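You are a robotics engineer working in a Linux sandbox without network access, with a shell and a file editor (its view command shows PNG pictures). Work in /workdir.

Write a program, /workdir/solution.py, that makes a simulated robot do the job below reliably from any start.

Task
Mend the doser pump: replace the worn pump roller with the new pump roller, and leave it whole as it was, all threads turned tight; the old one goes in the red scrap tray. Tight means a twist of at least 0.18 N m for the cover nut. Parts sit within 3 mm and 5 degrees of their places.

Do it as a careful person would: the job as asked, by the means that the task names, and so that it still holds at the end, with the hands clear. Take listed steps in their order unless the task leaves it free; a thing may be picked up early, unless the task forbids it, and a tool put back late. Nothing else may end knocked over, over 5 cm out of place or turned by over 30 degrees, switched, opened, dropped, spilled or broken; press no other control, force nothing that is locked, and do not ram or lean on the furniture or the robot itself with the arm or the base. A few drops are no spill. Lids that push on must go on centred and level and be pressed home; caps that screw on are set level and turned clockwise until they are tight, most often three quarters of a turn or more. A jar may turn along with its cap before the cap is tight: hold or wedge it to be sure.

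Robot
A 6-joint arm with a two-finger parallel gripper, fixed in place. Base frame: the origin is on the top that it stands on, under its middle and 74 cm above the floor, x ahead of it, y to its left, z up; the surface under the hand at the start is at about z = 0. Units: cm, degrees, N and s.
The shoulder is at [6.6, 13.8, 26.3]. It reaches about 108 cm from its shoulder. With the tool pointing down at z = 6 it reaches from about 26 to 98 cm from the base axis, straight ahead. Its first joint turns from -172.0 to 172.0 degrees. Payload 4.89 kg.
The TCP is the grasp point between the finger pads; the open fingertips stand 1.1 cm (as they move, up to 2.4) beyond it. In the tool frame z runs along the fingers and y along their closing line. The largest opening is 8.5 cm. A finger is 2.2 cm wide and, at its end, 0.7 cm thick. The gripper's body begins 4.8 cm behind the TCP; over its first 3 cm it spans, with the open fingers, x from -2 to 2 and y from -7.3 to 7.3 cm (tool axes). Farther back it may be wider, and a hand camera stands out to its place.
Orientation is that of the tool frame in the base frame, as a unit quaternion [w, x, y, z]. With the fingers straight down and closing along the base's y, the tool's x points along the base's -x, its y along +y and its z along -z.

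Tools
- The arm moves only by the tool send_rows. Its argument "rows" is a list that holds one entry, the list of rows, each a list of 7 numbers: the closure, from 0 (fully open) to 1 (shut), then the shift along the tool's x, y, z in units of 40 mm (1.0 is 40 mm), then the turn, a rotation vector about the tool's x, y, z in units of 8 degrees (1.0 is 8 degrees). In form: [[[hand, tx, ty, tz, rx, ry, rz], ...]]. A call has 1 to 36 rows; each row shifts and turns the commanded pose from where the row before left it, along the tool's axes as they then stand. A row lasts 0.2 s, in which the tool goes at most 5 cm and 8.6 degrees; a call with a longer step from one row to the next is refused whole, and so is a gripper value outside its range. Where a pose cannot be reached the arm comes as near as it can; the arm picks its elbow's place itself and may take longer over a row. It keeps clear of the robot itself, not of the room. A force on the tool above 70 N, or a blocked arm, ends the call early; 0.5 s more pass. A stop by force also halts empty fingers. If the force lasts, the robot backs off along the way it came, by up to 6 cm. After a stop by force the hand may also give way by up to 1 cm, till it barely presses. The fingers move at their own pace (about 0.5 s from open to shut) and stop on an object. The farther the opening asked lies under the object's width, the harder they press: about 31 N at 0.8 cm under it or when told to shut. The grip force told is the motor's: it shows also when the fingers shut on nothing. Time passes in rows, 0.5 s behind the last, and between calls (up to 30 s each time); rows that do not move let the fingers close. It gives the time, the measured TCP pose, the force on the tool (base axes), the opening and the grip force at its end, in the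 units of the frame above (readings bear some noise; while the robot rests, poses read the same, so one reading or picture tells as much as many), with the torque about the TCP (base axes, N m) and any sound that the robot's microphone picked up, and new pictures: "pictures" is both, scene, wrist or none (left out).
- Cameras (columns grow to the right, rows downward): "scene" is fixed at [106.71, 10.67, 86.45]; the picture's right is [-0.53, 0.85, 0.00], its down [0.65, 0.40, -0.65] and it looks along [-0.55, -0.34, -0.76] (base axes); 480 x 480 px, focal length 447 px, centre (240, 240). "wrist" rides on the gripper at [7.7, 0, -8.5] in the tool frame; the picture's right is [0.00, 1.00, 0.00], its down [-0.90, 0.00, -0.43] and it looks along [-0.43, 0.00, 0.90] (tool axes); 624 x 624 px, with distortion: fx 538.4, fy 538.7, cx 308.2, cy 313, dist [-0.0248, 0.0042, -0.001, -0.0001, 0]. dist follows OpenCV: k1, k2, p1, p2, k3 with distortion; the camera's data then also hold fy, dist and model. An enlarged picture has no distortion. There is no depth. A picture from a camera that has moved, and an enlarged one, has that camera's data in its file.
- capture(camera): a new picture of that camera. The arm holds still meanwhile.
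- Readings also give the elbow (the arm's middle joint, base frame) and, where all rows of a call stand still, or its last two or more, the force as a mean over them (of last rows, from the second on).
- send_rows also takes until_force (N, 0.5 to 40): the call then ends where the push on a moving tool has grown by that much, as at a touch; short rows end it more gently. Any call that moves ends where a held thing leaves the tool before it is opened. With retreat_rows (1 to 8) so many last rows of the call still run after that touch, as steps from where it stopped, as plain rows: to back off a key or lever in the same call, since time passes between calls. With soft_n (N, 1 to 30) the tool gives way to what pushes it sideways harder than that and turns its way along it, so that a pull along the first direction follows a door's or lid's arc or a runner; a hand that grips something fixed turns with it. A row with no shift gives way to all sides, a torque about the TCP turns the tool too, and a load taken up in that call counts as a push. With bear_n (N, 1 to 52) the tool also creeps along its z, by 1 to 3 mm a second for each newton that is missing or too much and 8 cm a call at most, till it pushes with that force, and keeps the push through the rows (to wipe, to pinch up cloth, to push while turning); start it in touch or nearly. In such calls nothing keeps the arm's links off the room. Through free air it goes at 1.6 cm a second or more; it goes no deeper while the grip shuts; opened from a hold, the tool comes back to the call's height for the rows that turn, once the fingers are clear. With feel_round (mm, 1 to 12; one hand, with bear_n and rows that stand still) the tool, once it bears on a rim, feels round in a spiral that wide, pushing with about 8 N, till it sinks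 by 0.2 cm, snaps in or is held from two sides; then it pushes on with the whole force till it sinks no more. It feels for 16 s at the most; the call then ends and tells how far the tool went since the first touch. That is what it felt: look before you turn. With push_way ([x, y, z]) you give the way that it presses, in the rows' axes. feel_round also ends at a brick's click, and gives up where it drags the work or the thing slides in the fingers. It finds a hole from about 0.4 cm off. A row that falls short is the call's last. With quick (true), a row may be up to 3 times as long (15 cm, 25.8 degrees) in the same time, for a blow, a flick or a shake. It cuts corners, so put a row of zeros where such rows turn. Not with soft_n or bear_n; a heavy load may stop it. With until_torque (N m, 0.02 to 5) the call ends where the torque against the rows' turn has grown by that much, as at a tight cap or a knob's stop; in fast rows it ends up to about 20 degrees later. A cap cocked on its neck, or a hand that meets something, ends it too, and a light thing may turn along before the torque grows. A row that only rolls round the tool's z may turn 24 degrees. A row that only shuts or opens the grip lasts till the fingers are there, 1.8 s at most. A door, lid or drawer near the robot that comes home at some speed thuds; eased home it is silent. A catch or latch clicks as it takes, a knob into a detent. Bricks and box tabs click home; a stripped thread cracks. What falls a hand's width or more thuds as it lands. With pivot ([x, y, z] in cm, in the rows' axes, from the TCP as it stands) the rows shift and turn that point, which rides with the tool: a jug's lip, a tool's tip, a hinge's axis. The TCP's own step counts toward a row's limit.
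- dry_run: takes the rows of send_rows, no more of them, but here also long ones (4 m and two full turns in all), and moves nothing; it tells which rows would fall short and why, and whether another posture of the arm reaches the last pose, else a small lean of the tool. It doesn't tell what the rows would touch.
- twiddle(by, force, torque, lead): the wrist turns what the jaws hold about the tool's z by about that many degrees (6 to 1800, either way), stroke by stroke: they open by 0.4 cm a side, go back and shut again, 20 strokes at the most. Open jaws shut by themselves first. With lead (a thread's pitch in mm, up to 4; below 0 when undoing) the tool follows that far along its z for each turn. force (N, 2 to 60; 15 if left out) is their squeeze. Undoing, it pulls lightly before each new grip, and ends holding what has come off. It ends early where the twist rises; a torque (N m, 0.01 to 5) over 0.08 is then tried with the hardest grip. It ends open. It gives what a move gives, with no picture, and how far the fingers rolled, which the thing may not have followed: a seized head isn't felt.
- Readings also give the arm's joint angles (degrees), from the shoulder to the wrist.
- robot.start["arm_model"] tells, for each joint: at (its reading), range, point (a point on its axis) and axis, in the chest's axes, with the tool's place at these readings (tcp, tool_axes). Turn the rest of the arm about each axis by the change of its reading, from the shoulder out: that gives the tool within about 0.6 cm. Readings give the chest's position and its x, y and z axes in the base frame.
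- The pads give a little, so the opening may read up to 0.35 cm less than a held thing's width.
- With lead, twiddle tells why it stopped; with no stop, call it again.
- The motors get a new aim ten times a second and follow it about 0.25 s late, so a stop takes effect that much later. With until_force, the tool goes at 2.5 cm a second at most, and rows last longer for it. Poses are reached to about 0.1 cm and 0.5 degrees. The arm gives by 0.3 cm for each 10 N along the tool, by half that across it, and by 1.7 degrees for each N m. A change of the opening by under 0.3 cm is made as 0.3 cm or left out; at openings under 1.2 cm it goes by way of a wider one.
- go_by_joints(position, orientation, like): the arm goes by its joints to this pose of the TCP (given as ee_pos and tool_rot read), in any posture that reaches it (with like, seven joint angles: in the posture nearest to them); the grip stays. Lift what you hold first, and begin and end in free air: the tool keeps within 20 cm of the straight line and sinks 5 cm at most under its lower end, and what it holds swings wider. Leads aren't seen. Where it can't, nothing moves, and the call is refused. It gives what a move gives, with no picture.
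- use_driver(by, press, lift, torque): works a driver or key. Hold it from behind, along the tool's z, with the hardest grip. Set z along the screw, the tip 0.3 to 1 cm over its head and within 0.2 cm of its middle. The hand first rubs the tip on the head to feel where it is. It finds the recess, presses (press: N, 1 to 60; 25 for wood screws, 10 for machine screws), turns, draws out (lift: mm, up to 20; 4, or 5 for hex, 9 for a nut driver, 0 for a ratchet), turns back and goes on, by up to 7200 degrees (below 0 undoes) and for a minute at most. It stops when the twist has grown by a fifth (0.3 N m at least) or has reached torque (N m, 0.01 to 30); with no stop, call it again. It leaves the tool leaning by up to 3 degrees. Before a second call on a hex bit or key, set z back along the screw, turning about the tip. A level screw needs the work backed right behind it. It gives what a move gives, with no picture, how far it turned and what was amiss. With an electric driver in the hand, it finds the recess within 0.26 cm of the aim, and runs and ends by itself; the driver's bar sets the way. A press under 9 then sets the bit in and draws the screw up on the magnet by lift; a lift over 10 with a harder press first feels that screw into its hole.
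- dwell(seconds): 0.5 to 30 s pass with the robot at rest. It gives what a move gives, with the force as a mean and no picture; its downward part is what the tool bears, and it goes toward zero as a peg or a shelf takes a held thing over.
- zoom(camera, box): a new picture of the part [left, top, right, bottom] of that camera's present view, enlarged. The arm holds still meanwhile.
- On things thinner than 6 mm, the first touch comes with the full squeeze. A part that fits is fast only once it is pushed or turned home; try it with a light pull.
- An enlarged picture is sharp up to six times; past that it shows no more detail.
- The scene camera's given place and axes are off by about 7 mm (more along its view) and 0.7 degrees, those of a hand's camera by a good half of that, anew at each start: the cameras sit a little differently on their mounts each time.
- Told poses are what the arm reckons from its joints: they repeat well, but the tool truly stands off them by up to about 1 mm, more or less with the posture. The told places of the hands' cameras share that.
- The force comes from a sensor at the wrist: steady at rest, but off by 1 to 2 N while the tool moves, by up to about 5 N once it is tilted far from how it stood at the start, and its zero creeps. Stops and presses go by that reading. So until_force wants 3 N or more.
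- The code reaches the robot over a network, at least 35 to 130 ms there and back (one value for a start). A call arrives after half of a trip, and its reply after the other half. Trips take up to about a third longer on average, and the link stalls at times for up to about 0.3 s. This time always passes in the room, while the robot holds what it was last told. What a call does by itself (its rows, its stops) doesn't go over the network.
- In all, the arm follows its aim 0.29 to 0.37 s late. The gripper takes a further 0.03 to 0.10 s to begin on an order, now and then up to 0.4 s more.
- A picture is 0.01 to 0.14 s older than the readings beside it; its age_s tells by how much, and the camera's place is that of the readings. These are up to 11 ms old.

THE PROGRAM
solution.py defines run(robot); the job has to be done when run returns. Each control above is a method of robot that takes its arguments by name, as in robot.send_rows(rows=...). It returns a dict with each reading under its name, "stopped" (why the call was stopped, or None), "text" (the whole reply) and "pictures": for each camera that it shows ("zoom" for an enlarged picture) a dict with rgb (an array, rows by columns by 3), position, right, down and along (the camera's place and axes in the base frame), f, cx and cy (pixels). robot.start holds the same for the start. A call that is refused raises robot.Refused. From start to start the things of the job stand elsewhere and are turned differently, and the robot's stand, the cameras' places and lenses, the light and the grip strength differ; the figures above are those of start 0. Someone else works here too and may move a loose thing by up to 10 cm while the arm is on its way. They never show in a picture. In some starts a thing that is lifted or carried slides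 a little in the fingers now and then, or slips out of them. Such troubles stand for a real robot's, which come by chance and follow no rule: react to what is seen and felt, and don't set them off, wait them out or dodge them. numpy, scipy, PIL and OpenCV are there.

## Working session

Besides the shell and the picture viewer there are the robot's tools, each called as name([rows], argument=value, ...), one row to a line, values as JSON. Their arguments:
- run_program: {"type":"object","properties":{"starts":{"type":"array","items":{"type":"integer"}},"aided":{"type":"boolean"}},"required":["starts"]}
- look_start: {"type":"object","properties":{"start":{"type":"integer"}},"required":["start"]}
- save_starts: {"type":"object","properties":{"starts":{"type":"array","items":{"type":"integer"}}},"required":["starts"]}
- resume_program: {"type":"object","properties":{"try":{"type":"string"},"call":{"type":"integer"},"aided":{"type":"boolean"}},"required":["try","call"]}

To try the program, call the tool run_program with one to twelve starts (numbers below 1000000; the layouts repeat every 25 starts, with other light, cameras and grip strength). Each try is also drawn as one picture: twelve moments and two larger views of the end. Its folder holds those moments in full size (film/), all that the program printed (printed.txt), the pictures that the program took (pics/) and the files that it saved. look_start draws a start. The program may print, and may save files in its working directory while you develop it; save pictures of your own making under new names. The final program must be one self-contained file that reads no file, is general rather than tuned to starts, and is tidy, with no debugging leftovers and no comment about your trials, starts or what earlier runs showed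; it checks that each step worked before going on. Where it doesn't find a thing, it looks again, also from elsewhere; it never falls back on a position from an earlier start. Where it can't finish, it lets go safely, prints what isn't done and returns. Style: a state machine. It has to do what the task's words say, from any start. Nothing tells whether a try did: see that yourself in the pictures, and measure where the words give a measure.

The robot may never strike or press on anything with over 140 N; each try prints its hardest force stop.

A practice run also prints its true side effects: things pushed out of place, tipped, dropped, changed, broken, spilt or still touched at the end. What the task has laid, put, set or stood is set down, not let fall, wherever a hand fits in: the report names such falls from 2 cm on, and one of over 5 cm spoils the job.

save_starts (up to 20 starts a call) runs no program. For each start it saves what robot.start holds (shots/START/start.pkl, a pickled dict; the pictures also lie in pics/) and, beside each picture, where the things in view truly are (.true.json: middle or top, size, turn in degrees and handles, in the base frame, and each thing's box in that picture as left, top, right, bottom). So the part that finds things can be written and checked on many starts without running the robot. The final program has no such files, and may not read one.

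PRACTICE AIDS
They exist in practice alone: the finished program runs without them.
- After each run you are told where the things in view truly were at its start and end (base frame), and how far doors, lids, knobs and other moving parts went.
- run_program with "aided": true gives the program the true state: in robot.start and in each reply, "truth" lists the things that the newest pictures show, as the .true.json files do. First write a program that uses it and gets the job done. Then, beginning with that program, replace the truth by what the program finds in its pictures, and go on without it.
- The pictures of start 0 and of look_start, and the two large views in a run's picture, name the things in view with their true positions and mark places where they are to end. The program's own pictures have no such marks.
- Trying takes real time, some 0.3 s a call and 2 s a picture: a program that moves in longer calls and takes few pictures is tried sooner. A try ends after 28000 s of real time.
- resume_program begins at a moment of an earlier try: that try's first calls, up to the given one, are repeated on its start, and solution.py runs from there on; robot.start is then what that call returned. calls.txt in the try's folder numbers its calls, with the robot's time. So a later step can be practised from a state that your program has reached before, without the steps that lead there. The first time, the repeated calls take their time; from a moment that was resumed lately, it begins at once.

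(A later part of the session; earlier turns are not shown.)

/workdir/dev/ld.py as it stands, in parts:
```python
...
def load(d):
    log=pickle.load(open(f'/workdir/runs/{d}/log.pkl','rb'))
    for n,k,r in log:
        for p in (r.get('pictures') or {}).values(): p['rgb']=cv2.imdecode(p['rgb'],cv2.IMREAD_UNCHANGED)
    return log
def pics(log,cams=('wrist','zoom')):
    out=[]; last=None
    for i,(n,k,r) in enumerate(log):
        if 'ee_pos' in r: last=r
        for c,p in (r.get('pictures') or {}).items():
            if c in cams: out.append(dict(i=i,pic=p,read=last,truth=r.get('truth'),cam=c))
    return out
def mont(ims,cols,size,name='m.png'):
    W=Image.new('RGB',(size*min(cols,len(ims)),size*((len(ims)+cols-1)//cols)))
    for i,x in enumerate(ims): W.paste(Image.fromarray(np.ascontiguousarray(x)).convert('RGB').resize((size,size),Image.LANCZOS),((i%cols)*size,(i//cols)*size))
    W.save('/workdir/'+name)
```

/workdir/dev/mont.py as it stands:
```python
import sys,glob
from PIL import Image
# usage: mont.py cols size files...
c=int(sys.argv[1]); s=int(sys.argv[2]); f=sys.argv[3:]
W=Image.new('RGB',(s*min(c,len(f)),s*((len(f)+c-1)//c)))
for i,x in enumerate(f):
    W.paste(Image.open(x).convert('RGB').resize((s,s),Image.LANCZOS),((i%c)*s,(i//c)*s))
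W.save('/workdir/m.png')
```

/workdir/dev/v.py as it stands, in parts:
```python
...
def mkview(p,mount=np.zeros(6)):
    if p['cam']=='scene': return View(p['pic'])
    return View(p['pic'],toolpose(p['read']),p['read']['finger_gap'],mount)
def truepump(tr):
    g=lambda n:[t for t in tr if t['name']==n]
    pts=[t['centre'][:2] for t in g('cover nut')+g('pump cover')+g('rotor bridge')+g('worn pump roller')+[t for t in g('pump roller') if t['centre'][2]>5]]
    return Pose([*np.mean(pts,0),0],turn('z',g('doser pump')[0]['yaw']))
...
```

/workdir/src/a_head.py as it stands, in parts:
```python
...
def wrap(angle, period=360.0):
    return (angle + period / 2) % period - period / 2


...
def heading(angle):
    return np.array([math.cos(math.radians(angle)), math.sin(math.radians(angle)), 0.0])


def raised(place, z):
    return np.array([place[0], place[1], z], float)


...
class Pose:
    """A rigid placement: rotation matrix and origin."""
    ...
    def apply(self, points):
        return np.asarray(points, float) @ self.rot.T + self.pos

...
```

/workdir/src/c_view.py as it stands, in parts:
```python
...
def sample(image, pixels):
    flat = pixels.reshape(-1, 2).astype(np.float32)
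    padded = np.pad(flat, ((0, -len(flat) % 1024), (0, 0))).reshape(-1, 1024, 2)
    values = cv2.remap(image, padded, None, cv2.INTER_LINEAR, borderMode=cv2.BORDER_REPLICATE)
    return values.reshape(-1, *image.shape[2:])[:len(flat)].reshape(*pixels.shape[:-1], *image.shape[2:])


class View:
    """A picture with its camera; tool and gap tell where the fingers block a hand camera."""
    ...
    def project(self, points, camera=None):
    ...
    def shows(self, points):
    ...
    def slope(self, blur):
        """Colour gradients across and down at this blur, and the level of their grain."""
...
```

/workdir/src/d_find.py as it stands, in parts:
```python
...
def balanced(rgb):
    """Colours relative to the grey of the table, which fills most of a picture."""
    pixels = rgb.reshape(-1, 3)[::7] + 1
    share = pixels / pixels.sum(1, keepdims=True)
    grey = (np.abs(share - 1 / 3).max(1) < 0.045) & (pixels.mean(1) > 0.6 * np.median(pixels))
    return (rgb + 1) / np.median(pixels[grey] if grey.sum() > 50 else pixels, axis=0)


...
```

```bash
cd /workdir; for f in dev/ld.py dev/v.py dev/t1.py dev/t3.py dev/rec.py dev/collect.py; do echo "#### $f"; cat $f; done
```

```text
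#### dev/ld.py
import pickle, cv2, numpy as np, json, glob
from PIL import Image
def load(d):
    log=pickle.load(open(f'/workdir/runs/{d}/log.pkl','rb'))
    for n,k,r in log:
        for p in (r.get('pictures') or {}).values(): p['rgb']=cv2.imdecode(p['rgb'],cv2.IMREAD_UNCHANGED)
    return log
def pics(log,cams=('wrist','zoom')):
    out=[]; last=None
    for i,(n,k,r) in enumerate(log):
        if 'ee_pos' in r: last=r
        for c,p in (r.get('pictures') or {}).items():
            if c in cams: out.append(dict(i=i,pic=p,read=last,truth=r.get('truth'),cam=c))
    return out
def mont(ims,cols,size,name='m.png'):
    W=Image.new('RGB',(size*min(cols,len(ims)),size*((len(ims)+cols-1)//cols)))
    for i,x in enumerate(ims): W.paste(Image.fromarray(np.ascontiguousarray(x)).convert('RGB').resize((size,size),Image.LANCZOS),((i%cols)*size,(i//cols)*size))
    W.save('/workdir/'+name)
#### dev/v.py
import sys,glob; sys.path.insert(0,'/workdir/dev')
from ld import *
for f in sorted(glob.glob('/workdir/src/*.py')): exec(compile(open(f).read(),f,'exec'))
np.set_printoptions(precision=3,suppress=True,linewidth=160)
def toolpose(r):
    q=r['tool_rot']; return Pose(r['ee_pos'],Rotation.from_quat([q[1],q[2],q[3],q[0]]).as_matrix())
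def mkview(p,mount=np.zeros(6)):
    if p['cam']=='scene': return View(p['pic'])
    return View(p['pic'],toolpose(p['read']),p['read']['finger_gap'],mount)
def truepump(tr):
    g=lambda n:[t for t in tr if t['name']==n]
    pts=[t['centre'][:2] for t in g('cover nut')+g('pump cover')+g('rotor bridge')+g('worn pump roller')+[t for t in g('pump roller') if t['centre'][2]>5]]
    return Pose([*np.mean(pts,0),0],turn('z',g('doser pump')[0]['yaw']))
def draw(v,items,box=None,k=2):
    im=cv2.resize(v.rgb.astype(np.uint8),None,fx=k,fy=k,interpolation=cv2.INTER_CUBIC)
    for shape,pose in items:
        _,px,_=v.edges(shape,pose)
        for u in px: cv2.circle(im,tuple(np.round(((u+0.5)*k-0.5)*16).astype(int)),16,(255,0,255),-1,cv2.LINE_AA,4)
    if box is not None:
        c=(v.project(np.array(box[0],float))*k).astype(int); h=int(box[1]*k*v.scale(np.array(box[0],float)))
        im=np.pad(im,((2*h,2*h),(2*h,2*h),(0,0)))[c[1]+h:c[1]+3*h,c[0]+h:c[0]+3*h]
    return im
def oldview(d,n,mount):
    p=json.load(open(f'/workdir/runs/{d}/pics/{n}.json')); p['rgb']=np.array(Image.open(f'/workdir/runs/{d}/pics/{n}.png').convert('RGB')); return View(p,mount=mount)
#### dev/t1.py
exec(open('/workdir/dev/v.py').read())
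import time
HEAD=Shape([(0,0,1.3,2.4,3.8)])
M=HEAD.at(6.8,0,7.7)+HEAD.at(-6.8,0,7.7)
out={}
for s in range(12):
    log=load(f'009_start{s}'); P=pics(log); tp=truepump(log[0][2]['truth']); V=[mkview(p) for p in P[1:11]]
    t=time.time()
    pose,m=fit(M,tp,V,[1,1,0,0,0,3],reach=0.9,mount=np.zeros(6))
    pose,m=fit(M,pose,V,[1,1,0,0,0,3],reach=0.2,mount=m)
    print(s,pose.pos-tp.pos,round(wrap(pose.yaw-tp.yaw),2),m[:3],np.degrees(m[3:]),np.round([v.agreement(M,pose) for v in V],1),round(time.time()-t,1))
    out[s]=(pose.pos,pose.rot,m)
    if s==0: mont([draw(V[i],[(M,pose)]) for i in (4,5,8)],3,640)
pickle.dump(out,open('/workdir/dev/cal.pkl','wb'))
#### dev/t3.py
exec(open('/workdir/dev/v.py').read())
import time
WHOLE=HOUSING+NUT.at(6.8,0,7.7)+NUT.at(-6.8,0,7.7)+COVER.at(0,0,7.2)
out={}
for s in range(12):
    log=load(f'009_start{s}'); P=pics(log); tp=truepump(log[0][2]['truth']); V=[mkview(p) for p in P[1:11]]
    t=time.time()
    sc,pose=search_pump(WHOLE,View(log[0][2]['pictures']['scene'])); a=f'scene {sc:.2f} {pose.pos-tp.pos} {wrap(pose.yaw-tp.yaw):.0f} {time.time()-t:.1f}s'
    t=time.time()
    sc,pose=search_pump(WHOLE,V[0]); a+=f' wrist {sc:.2f} {pose.pos-tp.pos} {wrap(pose.yaw-tp.yaw):.0f} {time.time()-t:.1f}s'
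    pose=Pose(raised(pose.pos,0),pose.rot)
    pose,m=fit(WHOLE,pose,V[:4],[1,1,0,0,0,3],reach=0.8,mount=np.zeros(6))
    pose,m=fit(WHOLE,pose,V,[1,1,0,0,0,3],reach=0.4,mount=m) if [setattr(v,'camera',v.mounted(m)) for v in V] else 0
    print(s,a,'\n   ',pose.pos-tp.pos,round(wrap(pose.yaw-tp.yaw),2),m[:3],np.degrees(m[3:]),np.round([v.agreement(WHOLE,pose) for v in V],1))
    out[s]=(pose.pos,pose.rot,m)
pickle.dump(out,open('/workdir/dev/cal.pkl','wb'))
#### dev/rec.py


# ---- development wrapper (not part of the final program) ----
import pickle as _pk, time as _time
class _Rec:
    def __init__(s, robot):
        s._r=robot; s.start=robot.start; s.Refused=robot.Refused; s.log=[('start',{},s._slim(robot.start))]
    def _slim(s,r):
        r=dict(r)
        if r.get('pictures'):
            r['pictures']={k:{**v,'rgb':cv2.imencode('.png',np.ascontiguousarray(v['rgb']))[1]} for k,v in r['pictures'].items()}
        return r
    def __getattr__(s,n):
        f=getattr(s._r,n)
        def g(**k):
            r=f(**k); s.log.append((n,k,s._slim(r))); return r
        return g
_run=run
def run(robot):
    rec=_Rec(robot); t=_time.time()
    try: _run(rec)
    finally:
        _pk.dump(rec.log,open('log.pkl','wb')); print('real',round(_time.time()-t))
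#### dev/collect.py
import math
import numpy as np, cv2
from scipy.spatial.transform import Rotation as Rot
def down(yaw, lean=0.0):
    return Rot.from_euler('z', yaw, degrees=True).as_matrix() @ np.diag([-1.,1,-1]) @ Rot.from_euler('y', lean, degrees=True).as_matrix()
class Arm:
    def __init__(s,robot):
        s.r=robot; s.hand=0.0; s.take(robot.start); s.p=s.mp.copy(); s.R=s.mR.copy(); s.yaw=0.0; s.lean=0.0
    def take(s,r):
        s.last=r; s.mp=np.array(r['ee_pos'],float); q=r['tool_rot']; s.mR=Rot.from_quat([q[1],q[2],q[3],q[0]]).as_matrix(); return r
    def j1(s,p): return math.degrees(math.atan2(p[1],p[0]-6)-math.asin(13.4/math.hypot(p[0]-6,p[1])))
    def go(s,p,yaw=None,lean=0.0,settle=3):
        p=np.array(p,float); yaw=s.yaw if yaw is None else yaw
        d=np.linalg.norm(p-s.p); rate=23 if d<1e-6 and lean==s.lean==0 and np.allclose(s.R,down(s.yaw)) else 8
        n=max(1,math.ceil(d/4),math.ceil(math.hypot(yaw-s.yaw,lean-s.lean)/rate)); rows=[]; p0=s.p
        for i in range(1,n+1):
            q=p0+(p-p0)*i/n; R=down(s.yaw+(yaw-s.yaw)*i/n,s.lean+(lean-s.lean)*i/n)
            rows.append([s.hand,*map(float,s.R.T@(q-s.p)/4),*map(float,Rot.from_matrix(s.R.T@R).as_rotvec(degrees=True)/8)]); s.p=q; s.R=R
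        rows+=[[s.hand,0,0,0,0,0,0]]*settle; s.yaw=yaw; s.lean=lean; s.p=p
        for i in range(0,len(rows),36):
            r=s.take(s.r.send_rows(rows=[rows[i:i+36]]))
            if r['stopped'] or 'reach' in r['text']: print(r['text'])
        print(np.round(s.mp-p,2), np.round(Rot.from_matrix(s.mR@s.R.T).as_rotvec(degrees=True),2))
def run(robot):
    a=Arm(robot); tr=robot.start['truth']
    c=np.array([t for t in tr if t['name']=='pump cover'][0]['centre'][:2])
    a.go([*a.p[:2],45]); j=a.j1(c)
    for k,z in ((0,45),(1,22),(0,16)):
        ys=[j-135,j-45,j+45,j+135]
        for y in (ys[::-1] if k else ys)[:4 if z>20 else 2]:
            a.go([*c,z],y); r=robot.capture(camera='wrist'); tr=tr+r['truth']
    ro=[t for t in tr if t['name']=='pump roller' and t['centre'][2]<4][0]['centre']
    a.go([*c,22]); yaw=math.degrees(math.atan2(ro[1]-c[1],ro[0]-c[0])); j=a.j1(ro); yaw=j+np.clip((yaw-j+180)%360-180,-160,160)
    for z in (22,12):
        a.go([*ro[:2],z],yaw); r=robot.capture(camera='wrist'); print([t for t in r['truth'] if t['name']=='pump roller' and t['centre'][2]<4])
    a.go([*ro[:2],22])
    robot.capture(camera='scene')
```

```bash
cd /workdir; python dev/t1.py; cat > /tmp/a.py <<'E'
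exec(open('/workdir/dev/v.py').read())
ims=[]
for s in (0,3,8):
    log=load(f'009_start{s}'); P=pics(log)
    ims+= [log[0][2]['pictures']['scene']['rgb'],P[1]['pic']['rgb'],P[5]['pic']['rgb']]
mont(ims,3,560)
E
python /tmp/a.py
```

```text
0 [0.172 0.033 0.   ] 0.56 [0.255 0.013 0.228] [-0.371  0.181  0.008] [0.8 0.9 0.8 0.9 0.8 0.8 0.8 0.7 0.8 0.6] 0.6
1 [-0.028 -0.117  0.   ] -0.16 [ 0.246 -0.227  0.484] [0.193 0.38  0.123] [0.9 0.9 0.8 0.9 0.7 0.8 0.7 0.8 0.8 0.6] 0.5
2 [0.043 0.099 0.   ] 0.36 [0.232 0.078 0.13 ] [-0.242  0.094 -0.067] [0.8 0.9 0.8 0.9 0.8 0.8 0.8 0.8 0.7 0.7] 0.5
3 [ 0.116 -0.04  -0.   ] -0.22 [-0.198 -0.475 -0.921] [-0.446  0.274  0.224] [0.9 0.9 0.9 0.9 0.8 0.8 0.8 0.9 0.6 0.8] 0.5
4 [ 0.032 -0.093 -0.   ] -0.25 [-0.233 -0.126 -0.624] [ 0.136 -0.392 -0.092] [0.9 0.9 0.9 0.9 0.8 0.7 0.8 0.7 0.6 0.8] 0.5
5 [ 0.131 -0.012  0.   ] 0.37 [-0.101  0.078  0.266] [-0.137 -0.008  0.089] [0.9 0.9 0.9 0.9 0.8 0.8 0.7 0.8 0.8 0.5] 0.5
6 [ 0.039 -0.052  0.   ] -0.24 [-0.138  0.117  0.374] [-0.079  0.308  0.069] [0.9 0.8 0.9 0.9 0.8 0.8 0.7 0.8 0.6 0.7] 0.6
7 [ 0.122  0.003 -0.   ] -0.27 [ 0.373 -0.352 -0.558] [ 0.04   0.235 -0.026] [0.7 0.9 0.8 0.9 0.8 0.8 0.8 0.7 0.7 0.6] 0.5
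8 [-0.025  0.036 -0.   ] -0.01 [-0.193  0.055 -0.364] [ 0.012 -0.134 -0.01 ] [0.9 0.9 0.9 0.9 0.8 0.7 0.8 0.7 0.6 0.8] 0.5
9 [-0.102 -0.075  0.   ] -0.74 [-0.268  0.225  0.163] [-0.127 -0.04   0.031] [0.9 0.9 0.9 0.9 0.8 0.7 0.8 0.7 0.6 0.7] 0.5
10 [-0.051 -0.125 -0.   ] 0.0 [-0.083 -0.157 -0.53 ] [ 0.048 -0.42  -0.116] [0.8 0.9 0.9 0.9 0.8 0.8 0.8 0.8 0.8 0.6] 0.6
11 [-0.044 -0.045  0.   ] 0.15 [-0.555  0.13   0.22 ] [0.188 0.085 0.138] [0.8 0.8 0.9 0.8 0.8 0.8 0.8 0.8 0.6 0.7] 0.5
```

View /workdir/m.png

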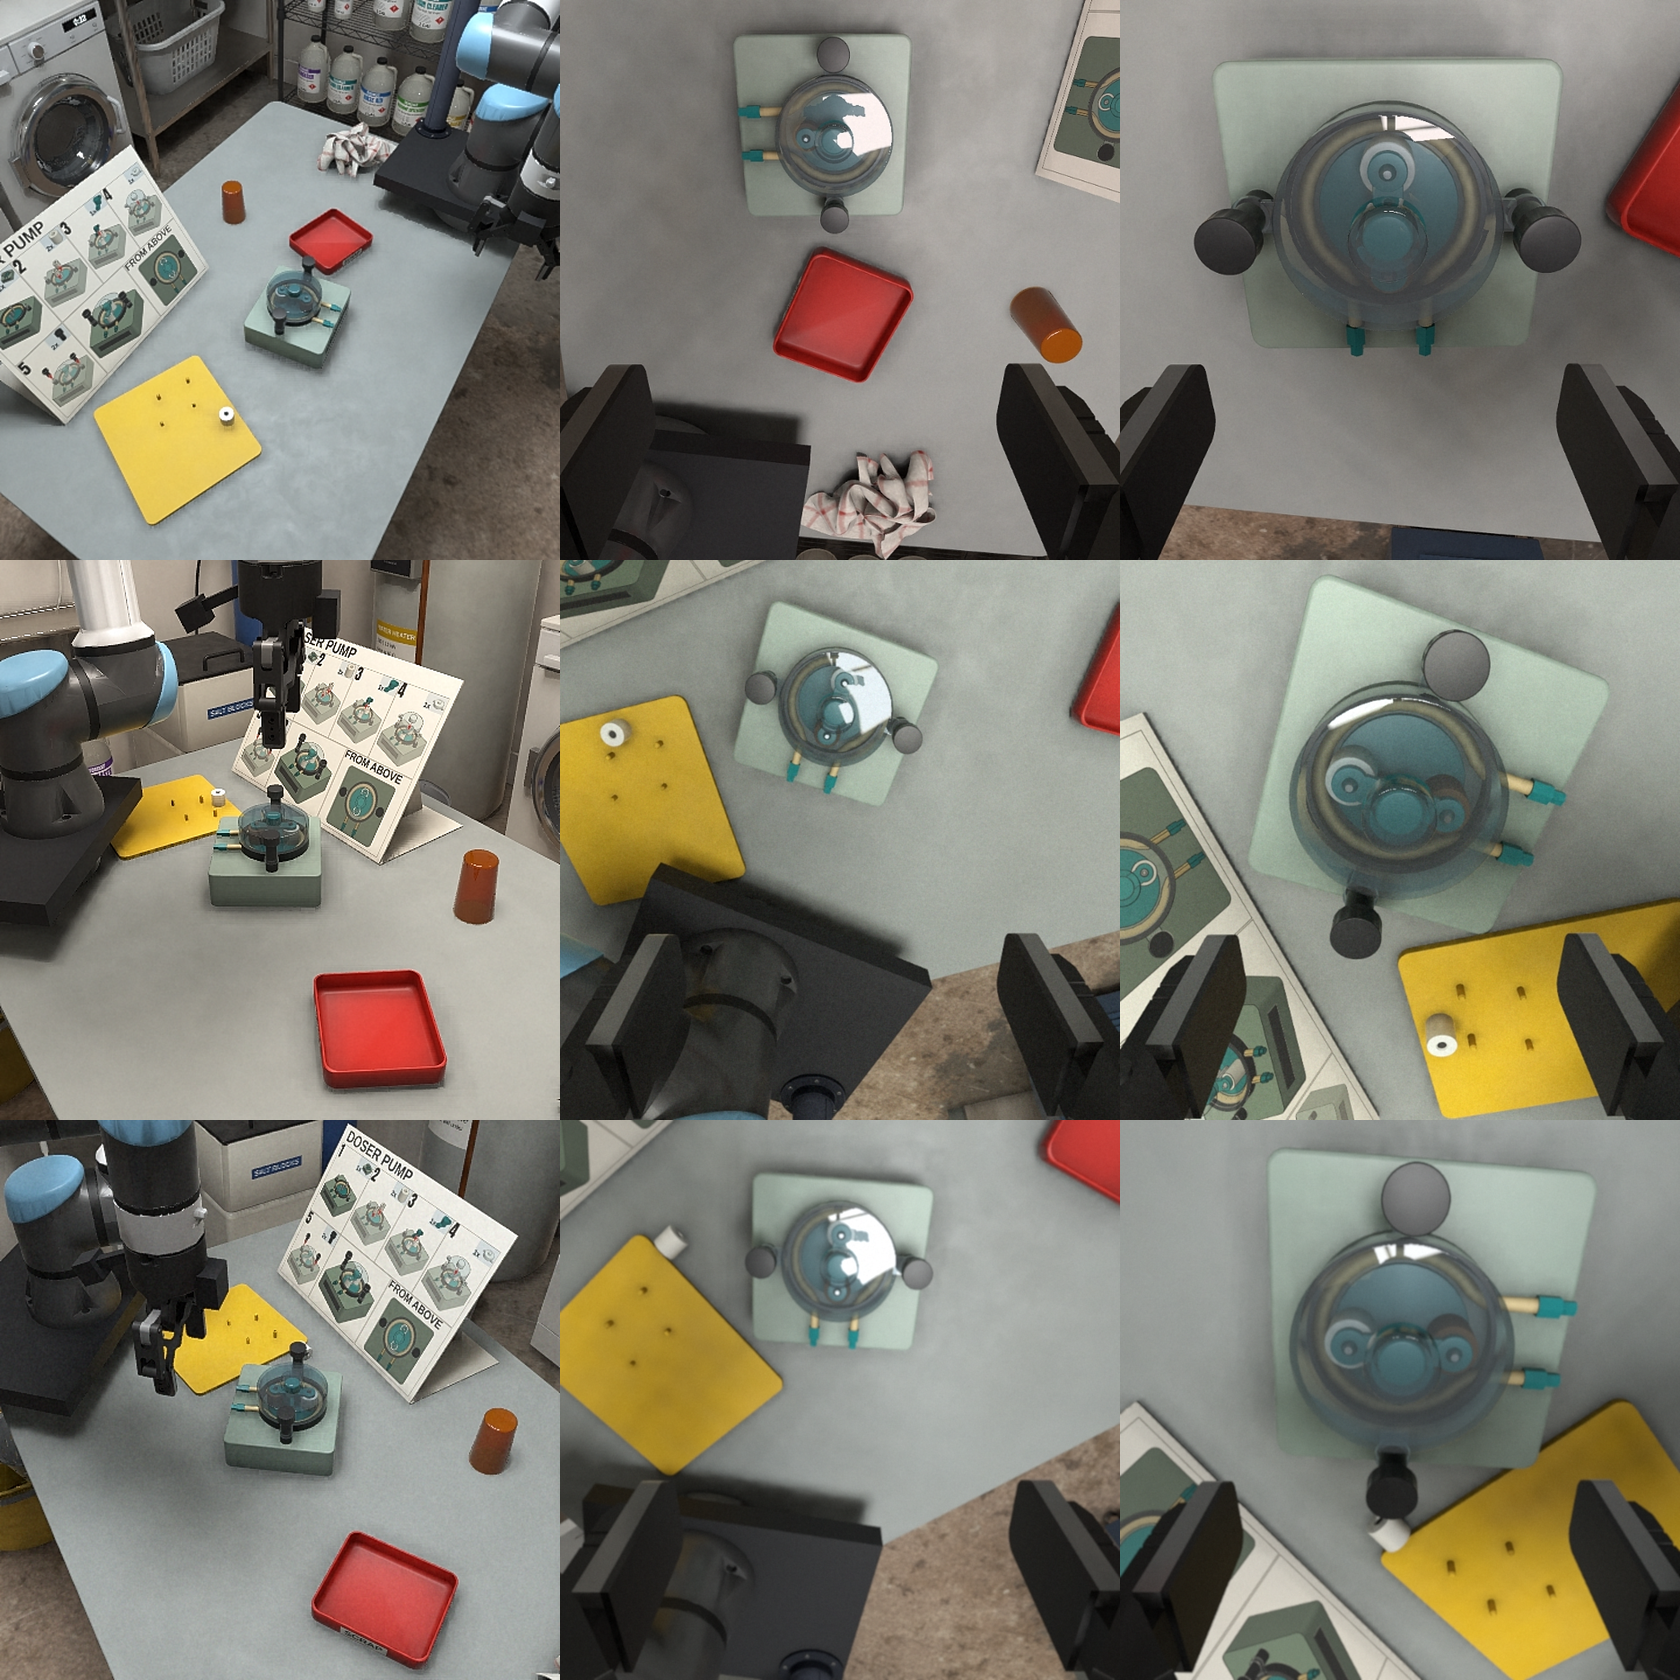

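```bash
cd /workdir; cat > /tmp/a.py <<'E'
exec(open('/workdir/dev/v.py').read())
cal=pickle.load(open('/workdir/dev/cal.pkl','rb'))
log=load('009_start0')
seen=set()
for n,k,r in log:
    for t in r.get('truth') or []:
        if t['name'] not in seen: seen.add(t['name']); print({a:b for a,b in t.items() if a!='box'})
for s in range(12):
    log=load(f'009_start{s}'); P=pics(log); pose=Pose(cal[s][0],cal[s][1]); V=[mkview(p,cal[s][2]) for p in P[1:5]]+[View(log[0][2]['pictures']['scene'])]
    o=[]
    for v in (V[0],V[4]):
        b=balanced(v.rgb)
        body=np.median(sample(b,v.project(pose.apply([(x,y,5.8) for x in (6,-6,7,-7) for y in (5,-6,-7)]))),0)
        nut=np.median(sample(b,v.project(pose.apply([(x+d,e,11.5) for x in (6.8,-6.8) for d in (-.4,.4) for e in (-.4,.4)]))),0)
        gl=np.median(sample(b,v.project(pose.apply([(x,y,8.5) for x in (-2,0,2) for y in (-2,0,2)]))),0)
        o+=[body,nut,gl]
    print(s,*[np.round(a,2) for a in o])
E
python /tmp/a.py
```

```text
{'name': 'doser pump', 'centre': [53.8, -18.3, 4.8], 'size': [16.8, 16.0, 9.5], 'yaw': -172.0, 'tilt': 0, 'foot_top_z': [0.0, 9.5]}
{'name': 'pump roller', 'centre': [78.2, -17.8, 2.0], 'size': [2.5, 2.5, 2.4], 'yaw': 27.0, 'tilt': 0, 'foot_top_z': [0.8, 3.2]}
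{'name': 'rotor bridge', 'centre': [54.0, -19.3, 9.7], 'size': [2.2, 6.8, 2.1], 'yaw': -172.0, 'tilt': 0, 'foot_top_z': [8.6, 10.7]}
{'name': 'pump cover', 'centre': [54.0, -19.3, 9.4], 'size': [15.6, 10.4, 4.4], 'yaw': -172.0, 'tilt': 0, 'foot_top_z': [7.2, 11.6]}
{'name': 'cover nut', 'centre': [60.7, -18.3, 9.6], 'size': [2.6, 2.6, 3.8], 'yaw': -172.0, 'tilt': 0, 'foot_top_z': [7.7, 11.5]}
{'name': 'worn pump roller', 'centre': [53.6, -16.8, 7.4], 'size': [2.5, 2.5, 2.4], 'yaw': -172.0, 'tilt': 0, 'foot_top_z': [6.2, 8.6]}
{'name': 'doser scrap tray', 'top': [31.5, -23.2, 0.4], 'size': [14.4, 12.4], 'yaw': 164.0}
{'name': 'red scrap tray', 'centre': [31.5, -23.2, 1.5], 'size': [15.0, 13.0, 3.0], 'yaw': 164.0, 'tilt': 0, 'foot_top_z': [0.0, 3.0]}
{'name': 'amber cup', 'centre': [35.5, -47.0, 4.6], 'size': [5.6, 5.6, 9.2], 'yaw': -4.0, 'tilt': 0, 'foot_top_z': [0.0, 9.2]}
{'name': 'yellow parts board', 'centre': [84.6, -24.1, 1.1], 'size': [21.0, 23.0, 2.2], 'yaw': 157.0, 'tilt': 0, 'foot_top_z': [0.0, 2.2]}
{'name': 'doser pump leaflet', 'centre': [73.0, -51.0, 13.3], 'size': [42.0, 19.3, 26.5], 'yaw': -179.0, 'tilt': 0, 'foot_top_z': [0.0, 26.5]}
0 [0.96 1.01 0.97] [0.64 0.63 0.66] [0.67 0.8  0.87] [1.07 1.15 1.1 ] [0.29 0.3  0.31] [0.41 0.51 0.55]
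1 [0.92 0.97 0.92] [0.6  0.58 0.6 ] [0.59 0.7  0.76] [1.13 1.22 1.17] [0.51 0.5  0.52] [0.45 0.54 0.54]
2 [1.04 1.09 1.06] [0.6  0.59 0.61] [0.57 0.7  0.75] [1.06 1.14 1.1 ] [0.26 0.27 0.27] [0.42 0.55 0.57]
3 [1.07 1.13 1.09] [0.68 0.66 0.68] [0.6  0.7  0.75] [0.98 1.07 0.93] [0.9  0.92 0.91] [0.47 0.67 0.7 ]
4 [1.03 1.09 1.05] [0.66 0.65 0.66] [0.6  0.76 0.82] [1.12 1.2  1.16] [0.61 0.63 0.62] [0.42 0.58 0.63]
5 [1.05 1.1  1.07] [0.6  0.58 0.6 ] [0.59 0.72 0.77] [0.99 1.05 1.02] [0.53 0.52 0.54] [0.41 0.48 0.48]
6 [1.09 1.14 1.11] [0.69 0.67 0.69] [0.58 0.73 0.78] [0.9  0.97 0.93] [0.35 0.35 0.36] [0.42 0.52 0.55]
7 [1.15 1.2  1.17] [0.74 0.71 0.73] [0.78 0.88 0.95] [1.06 1.13 1.09] [0.45 0.47 0.48] [0.47 0.57 0.59]
8 [1.05 1.11 1.08] [0.68 0.67 0.68] [0.65 0.8  0.86] [1.01 1.03 0.88] [0.94 0.83 0.43] [0.51 0.67 0.7 ]
9 [1.04 1.16 1.15] [0.67 0.69 0.73] [0.69 0.86 0.95] [1.05 1.13 1.08] [0.47 0.47 0.47] [0.47 0.62 0.65]
10 [0.83 0.88 0.84] [0.64 0.63 0.64] [0.65 0.78 0.83] [0.73 0.78 0.74] [0.4  0.45 0.46] [0.43 0.46 0.47]
11 [1.08 1.14 1.11] [0.67 0.66 0.68] [0.71 0.84 0.9 ] [0.94 1.01 0.97] [0.49 0.51 0.51] [0.47 0.55 0.57]
```

```bash
cd /workdir; cat > /tmp/a.py <<'E'
exec(open('/workdir/dev/v.py').read())
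cal=pickle.load(open('/workdir/dev/cal.pkl','rb'))
ims=[]
for s in (3,):
    log=load(f'009_start{s}'); P=pics(log); pose=Pose(cal[s][0],cal[s][1]); V=[mkview(p,cal[s][2]) for p in P[1:11]]
    g=np.arange(-12,12,0.04)
    X,Y=np.meshgrid(g,-g)
    for z in (5.8,6.6):
        pts=pose.apply(np.stack([X,Y,X*0+z],-1))
        L=[(sample(v.rgb,v.project(pts)),v.shows(pts)) for v in V[4:8]]
        im=(sum(a*m[...,None] for a,m in L)/np.maximum(sum(m*1 for a,m in L),1)[...,None]).astype(np.uint8)
        im[::50,::3]=255; im[::3,::50]=255
        ims.append(im)
mont(ims,2,700)
E
python /tmp/a.py; python dev/mont.py 4 400 $(ls runs/005_start0/pics/{020,074,079,102,107,130,085,114}_*.png) ; cp m.png m1.png; python /tmp/a.py
```

```text
(no output)
```

View /workdir/m.png

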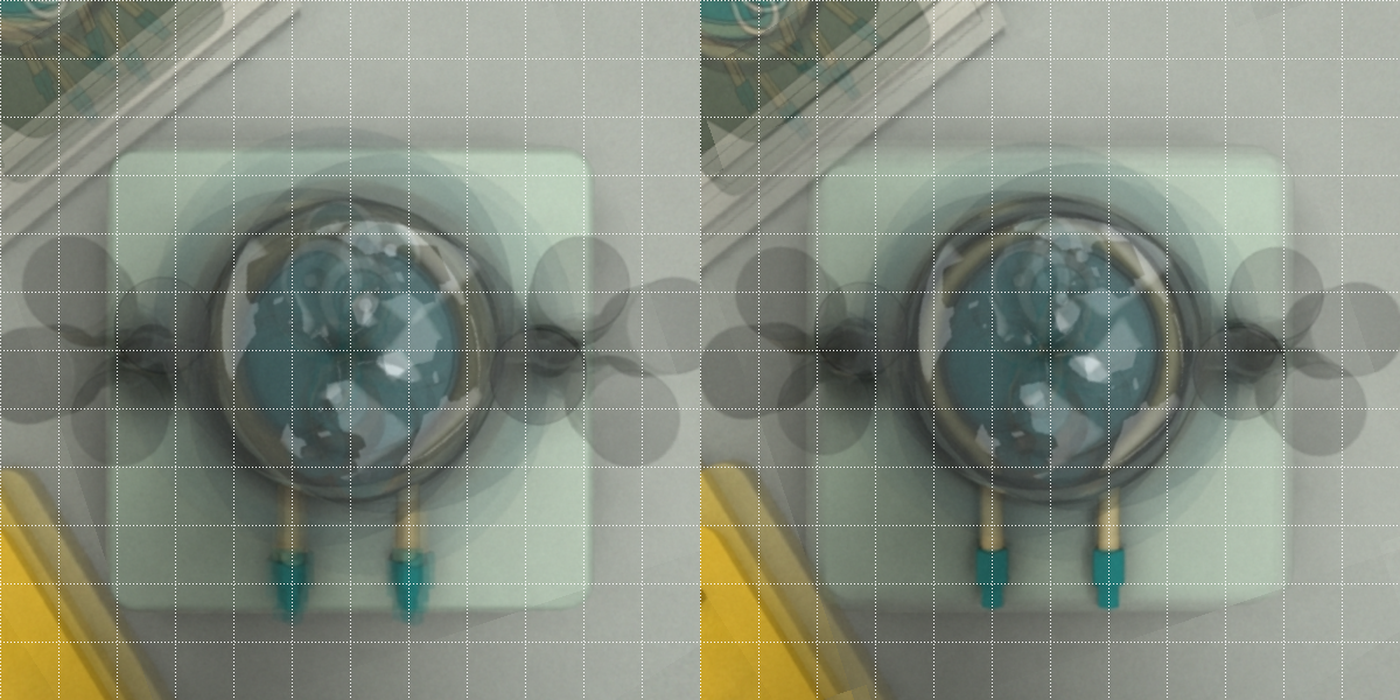

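View /workdir/m1.png

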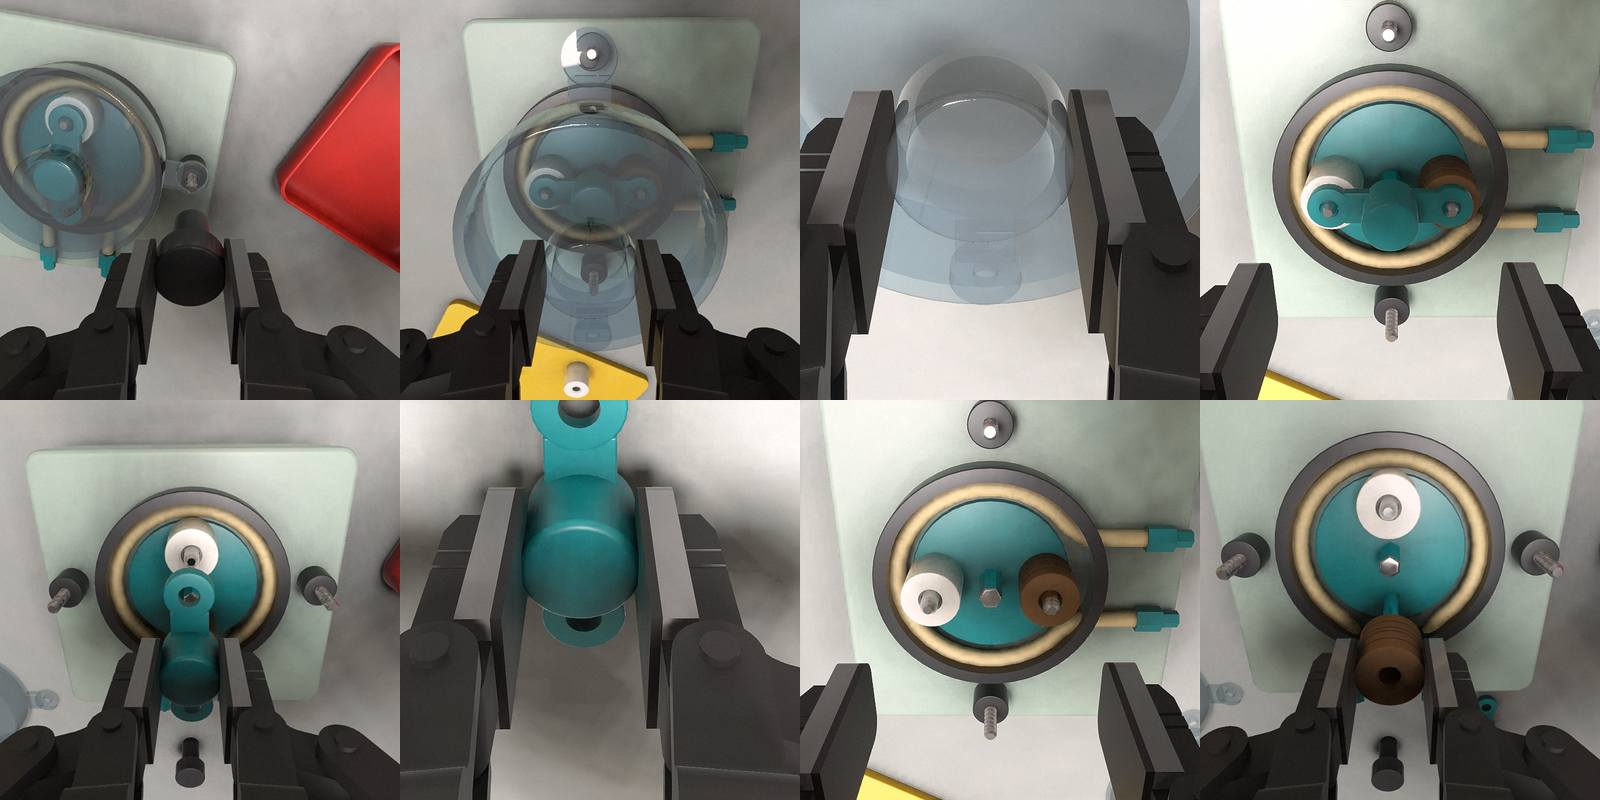

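```bash
cd /workdir; cat > src/d_colour.py <<'E'
# ---------------------------------------------------------------- colours

def balanced(rgb):
    """Colours relative to the grey of the table, which fills most of a picture."""
    pixels = rgb.reshape(-1, 3)[::7] + 1
    share = pixels / pixels.sum(1, keepdims=True)
    grey = (np.abs(share - 1 / 3).max(1) < 0.045) & (pixels.mean(1) > 0.6 * np.median(pixels))
    return (rgb + 1) / np.median(pixels[grey] if grey.sum() > 50 else pixels, axis=0)


def tint(colours, name):
    """How well balanced colours suit a colour name, from 0 to 1."""
    red, green, blue = np.moveaxis(colours, -1, 0) / (colours.sum(-1) + 0.1)
    value = {
        "green": lambda: np.minimum((green - red) / 0.02, (colours[..., 1] - 0.6) / 0.2),
        "teal": lambda: (np.minimum(green, blue) - red - 0.06) / 0.1,
        "glass": lambda: (blue - red) / 0.04,
        "brown": lambda: np.minimum(red - green, 2 * (green - blue)) / 0.1,
        "red": lambda: (red - green - 2 * np.abs(green - blue) - 0.1) / 0.15,
        "yellow": lambda: np.minimum(green - blue - 0.1, 0.2 - (red - green)) / 0.06,
        "black": lambda: (0.95 - colours.max(-1)) / 0.4,
        "white": lambda: colours.min(-1) / 2,
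    }[name]()
    return np.clip(value, 0, 1).astype(np.float32)


E
cat > /tmp/b.py <<'E'
exec(open('/workdir/dev/v.py').read())
import time
CELL=0.25
def plane(z,step=CELL):
    x,y=np.meshgrid(np.arange(0,110,step),np.arange(-80,70,step),indexing='ij'); return np.stack([x,y,np.full_like(x,z)],-1)
PAT=[("green",5.8,lambda x,y:(abs(x)<8)&(abs(y+1)<7.6)&(np.hypot(x,y)>8)),
     ("glass",8.5,lambda x,y:np.hypot(x,y)<4.5),
     ("teal",6.6,lambda x,y:(abs(abs(x)-2)<0.6)&(abs(y+7.7)<0.9)),
     ("black",11.2,lambda x,y:np.hypot(abs(x)-6.8,y)<1.0)]
def search(view,pattern,step=0.5):
    col=balanced(cv2.GaussianBlur(view.rgb,(0,0),0.8)); layers=[]
    for c,z,_ in pattern:
        p=plane(z,step); layers.append(sample(tint(col,c),view.project(p))*view.shows(p))
    k=np.arange(-12,12.01,step); kx,ky=np.meshgrid(k,k,indexing='ij'); out=[]
    for yaw in range(0,360,4):
        c,s=heading(yaw)[:2]; sc=1; parts=[]
        for L,(_,_,f) in zip(layers,pattern):
            K=f(c*kx+s*ky,c*ky-s*kx).astype(np.float32); r=cv2.filter2D(L,-1,K/K.sum(),borderType=cv2.BORDER_CONSTANT); sc=sc*np.maximum(r,0); parts.append(r)
        i=np.unravel_index(sc.argmax(),sc.shape); out.append((sc,sc[i],raised(p[i],0),yaw,[round(float(r[i]),2) for r in parts]))
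    return out,p
for s in range(12):
    log=load(f'009_start{s}'); P=pics(log); tp=truepump(log[0][2]['truth'])
    for v in (View(log[0][2]['pictures']['scene']),View(log[-1][2]['pictures']['scene']),mkview(P[1]),mkview(P[3])):
        t=time.time(); out,p=search(v,PAT); b=max(out,key=lambda o:o[1]); far=np.hypot(p[...,0]-tp.pos[0],p[...,1]-tp.pos[1])>6
        print(s,f'{b[1]:.2f} far {max(o[0][far].max() for o in out):.2f} yaw {max(o[1] for o in out if abs(wrap(o[3]-tp.yaw))>30):.2f}',np.round(b[2]-tp.pos,1)[:2],round(wrap(b[3]-tp.yaw)),b[4],round(time.time()-t,1))
E
mv src/d_find.py dev/old_find.py; python /tmp/b.py
```

```text
0 0.41 far 0.04 yaw 0.08 [-1.  -0.2] 0 [0.95, 0.78, 0.62, 0.91] 1.5
0 0.47 far 0.17 yaw 0.17 [-1.  -0.2] 0 [0.94, 0.83, 0.63, 0.96] 1.4
0 0.24 far 0.01 yaw 0.02 [1.  0.8] 4 [0.72, 0.48, 0.9, 0.78] 1.7
0 0.33 far 0.01 yaw 0.02 [ 0.  -0.2] 0 [0.88, 0.71, 0.69, 0.77] 1.5
1 0.42 far 0.04 yaw 0.06 [ 0.7 -0.1] 2 [0.96, 0.69, 0.65, 0.98] 1.4
1 0.41 far 0.03 yaw 0.05 [ 0.2 -0.6] -2 [0.95, 0.72, 0.62, 0.96] 1.4
1 0.30 far 0.01 yaw 0.02 [0.2 0.9] 2 [0.85, 0.61, 0.65, 0.87] 1.8
1 0.36 far 0.01 yaw 0.02 [ 0.2 -0.6] -2 [0.91, 0.73, 0.66, 0.82] 1.8
2 0.43 far 0.03 yaw 0.06 [-1.5 -1.5] -2 [0.95, 0.76, 0.6, 0.98] 1.5
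2 0.44 far 0.11 yaw 0.11 [-1.5 -1.5] -2 [0.97, 0.78, 0.6, 0.97] 1.5
2 0.22 far 0.01 yaw 0.02 [0.  0.5] -2 [0.81, 0.44, 0.7, 0.88] 1.8
2 0.33 far 0.01 yaw 0.02 [0. 0.] 2 [0.87, 0.7, 0.6, 0.92] 1.8
3 0.28 far 0.04 yaw 0.05 [ 1.1 -2.2] 6 [0.83, 0.67, 0.51, 0.98] 1.6
3 0.25 far 0.04 yaw 0.06 [ 1.1 -2.2] 6 [0.78, 0.66, 0.49, 0.99] 1.6
3 0.28 far 0.01 yaw 0.02 [-0.4 -0.2] -2 [0.82, 0.72, 0.65, 0.72] 1.8
3 0.28 far 0.01 yaw 0.02 [ 0.6 -0.2] -2 [0.84, 0.65, 0.76, 0.68] 1.8
4 0.43 far 0.03 yaw 0.08 [-0.1 -1.8] -3 [0.96, 0.81, 0.63, 0.89] 1.4
4 0.48 far 0.05 yaw 0.09 [-0.1 -1.8] -3 [0.97, 0.82, 0.66, 0.91] 1.6
4 0.24 far 0.01 yaw 0.02 [-0.1 -1.3] -3 [0.82, 0.61, 0.68, 0.72] 1.8
4 0.33 far 0.01 yaw 0.02 [0.4 0.7] 1 [0.75, 0.69, 0.72, 0.89] 1.7
5 0.41 far 0.03 yaw 0.05 [-0.5 -0. ] 0 [0.94, 0.74, 0.61, 0.97] 1.7
5 0.40 far 0.04 yaw 0.07 [-1. -0.] -4 [0.89, 0.76, 0.65, 0.91] 1.7
5 0.17 far 0.01 yaw 0.01 [ 0. -0.] 0 [0.85, 0.47, 0.52, 0.82] 1.6
5 0.20 far 0.01 yaw 0.02 [ 0.5 -0. ] 4 [0.8, 0.71, 0.5, 0.71] 1.7
6 0.13 far 0.03 yaw 0.05 [ 0.4 -0.6] -2 [0.87, 0.67, 0.23, 1.0] 1.4
6 0.14 far 0.04 yaw 0.06 [ 0.4 -0.6] -2 [0.91, 0.67, 0.23, 1.0] 1.7
6 0.40 far 0.01 yaw 0.02 [-0.1 -0.1] -2 [0.82, 0.72, 0.95, 0.71] 1.8
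6 0.28 far 0.01 yaw 0.02 [-0.6 -0.6] -2 [0.82, 0.61, 0.88, 0.65] 1.8
7 0.44 far 0.04 yaw 0.09 [-0.1 -1.2] -2 [0.97, 0.78, 0.58, 1.0] 1.6
7 0.43 far 0.05 yaw 0.10 [-0.1 -1.2] -2 [0.97, 0.8, 0.55, 1.0] 1.5
7 0.21 far 0.01 yaw 0.02 [-0.6  0.3] -2 [0.73, 0.66, 0.7, 0.62] 1.8
7 0.36 far 0.02 yaw 0.03 [ 0.9 -0.2] 2 [0.85, 0.75, 0.66, 0.85] 1.8
8 0.33 far 0.06 yaw 0.06 [ 0.9 -2.1] -1 [0.95, 0.77, 0.45, 1.0] 1.6
8 0.14 far 0.05 yaw 0.06 [ 0.9 -2.1] -1 [0.94, 0.76, 0.19, 1.0] 1.6
8 0.26 far 0.01 yaw 0.02 [-0.1 -0.6] -1 [0.86, 0.55, 0.85, 0.65] 1.7
8 0.29 far 0.02 yaw 0.03 [0.4 0.4] -1 [0.85, 0.62, 0.7, 0.78] 1.6
9 0.52 far 0.04 yaw 0.07 [ 0.2 -0. ] -1 [0.98, 0.79, 0.7, 0.96] 1.6
9 0.53 far 0.07 yaw 0.13 [0.2 0.5] 3 [0.96, 0.8, 0.7, 0.98] 1.5
9 0.37 far 0.09 yaw 0.09 [ 0.2 -1. ] -5 [0.98, 0.83, 0.83, 0.55] 1.7
9 0.25 far 0.01 yaw 0.03 [-0.3 -0. ] -1 [0.8, 0.54, 0.72, 0.79] 1.6
10 0.24 far 0.01 yaw 0.02 [ 0.4 -1.4] 4 [0.67, 0.69, 0.53, 1.0] 1.5
10 0.24 far 0.02 yaw 0.04 [ 0.4 -1.4] 4 [0.88, 0.68, 0.42, 0.98] 1.5
10 0.23 far 0.00 yaw 0.02 [-0.1 -0.9] 0 [0.84, 0.71, 0.54, 0.71] 1.7
10 0.36 far 0.01 yaw 0.03 [-0.1  0.6] -4 [0.89, 0.68, 0.61, 0.97] 1.7
11 0.62 far 0.07 yaw 0.11 [ 1.6 -0.4] -1 [0.9, 0.75, 0.91, 1.0] 1.4
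11 0.55 far 0.07 yaw 0.10 [ 1.6 -0.4] -1 [0.86, 0.71, 0.9, 1.0] 1.4
11 0.18 far 0.01 yaw 0.02 [ 0.1 -0.9] -1 [0.85, 0.57, 0.66, 0.57] 1.7
11 0.42 far 0.02 yaw 0.04 [0.1 0.6] -1 [0.9, 0.68, 0.73, 0.95] 1.8
```

```bash
cd /workdir; cat > /tmp/a.py <<'E'
exec(open('/workdir/dev/v.py').read())
cal=pickle.load(open('/workdir/dev/cal.pkl','rb'))
def plain(v,scale):
    col=balanced(cv2.GaussianBlur(v.rgb,(0,0),1.5))
    a,d,g=v.slope(1.5); br=cv2.GaussianBlur(v.rgb,(0,0),1.5).mean(-1)
    smooth=np.sqrt((a**2+d**2).sum(-1))<3*g+0.012*br
    share=col/col.sum(-1,keepdims=True)
    grey=smooth&(np.abs(share-1/3).max(-1)<0.022)&(col.mean(-1)>0.55)
    grey=ndimage.binary_opening(ndimage.binary_closing(grey,iterations=1,border_value=1),iterations=2,border_value=1)
    lab,n=ndimage.label(grey); ar=np.bincount(lab.ravel()); ar[0]=0
    return (ar>80*scale**2)[lab],grey,tint(col,'yellow')>0.5,tint(col,'red')>0.5
ims=[]
for s in range(12):
    log=load(f'009_start{s}'); P=pics(log); pose=Pose(cal[s][0],cal[s][1]); V=[mkview(p,cal[s][2]) for p in P[1:13]]
    o=[]
    for v in V[:6]:
        b=v.rgb[0,0]+1; w=b/balanced(v.rgb)[0,0]; o.append(f'{w[1]:.0f} {w[0]/w[1]:.3f} {w[2]/w[1]:.3f} |')
    print(s,*o)
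    v=V[1+s%2]; t,g,y,r=plain(v,10); im=v.rgb.copy(); im[g&~t]=(255,0,255); im[t]=im[t]*.5+(0,0,110); im[y]=(0,200,0); im[r]=(0,255,255); ims.append(im.astype(np.uint8))
mont(ims,4,430)
E
python /tmp/a.py
```

```text
0 139 1.014 0.964 | 173 1.023 0.971 | 152 1.013 0.967 | 134 1.007 0.955 | 137 1.007 0.971 | 170 1.018 0.971 |
1 140 1.021 0.943 | 139 1.022 0.942 | 143 1.028 0.944 | 135 1.030 0.941 | 147 1.020 0.946 | 121 1.017 0.942 |
2 177 0.949 1.000 | 174 0.948 0.994 | 162 0.951 1.000 | 162 0.957 1.000 | 162 0.932 0.988 | 163 0.939 0.988 |
3 167 0.970 0.946 | 183 0.973 0.945 | 166 0.970 0.946 | 151 0.967 0.934 | 167 0.958 0.940 | 183 0.967 0.940 |
4 159 1.006 0.956 | 167 1.000 0.946 | 168 1.000 0.952 | 168 1.000 0.946 | 144 0.986 0.938 | 155 0.987 0.942 |
5 183 0.973 0.973 | 186 0.973 0.968 | 190 0.968 0.968 | 168 0.976 0.976 | 165 0.964 0.964 | 167 0.952 0.958 |
6 170 0.982 0.894 | 177 0.989 0.898 | 177 0.994 0.904 | 178 0.994 0.893 | 161 0.981 0.894 | 164 0.994 0.902 |
7 113 1.018 0.947 | 121 1.025 0.942 | 135 1.022 0.948 | 124 1.016 0.952 | 118 1.017 0.932 | 118 1.008 0.932 |
8 167 0.970 0.970 | 177 0.972 0.977 | 161 0.975 0.975 | 161 0.975 0.969 | 148 0.966 0.966 | 156 0.974 0.981 |
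9 169 1.024 0.959 | 201 0.970 0.985 | 177 0.966 0.983 | 177 0.972 0.977 | 183 0.962 0.978 | 193 0.964 0.979 |
10 184 1.016 0.891 | 174 1.017 0.891 | 160 1.016 0.887 | 158 1.013 0.886 | 145 1.007 0.876 | 153 1.007 0.889 |
11 141 0.957 0.943 | 154 0.961 0.942 | 149 0.966 0.940 | 136 0.963 0.941 | 134 0.948 0.925 | 144 0.958 0.944 |
```

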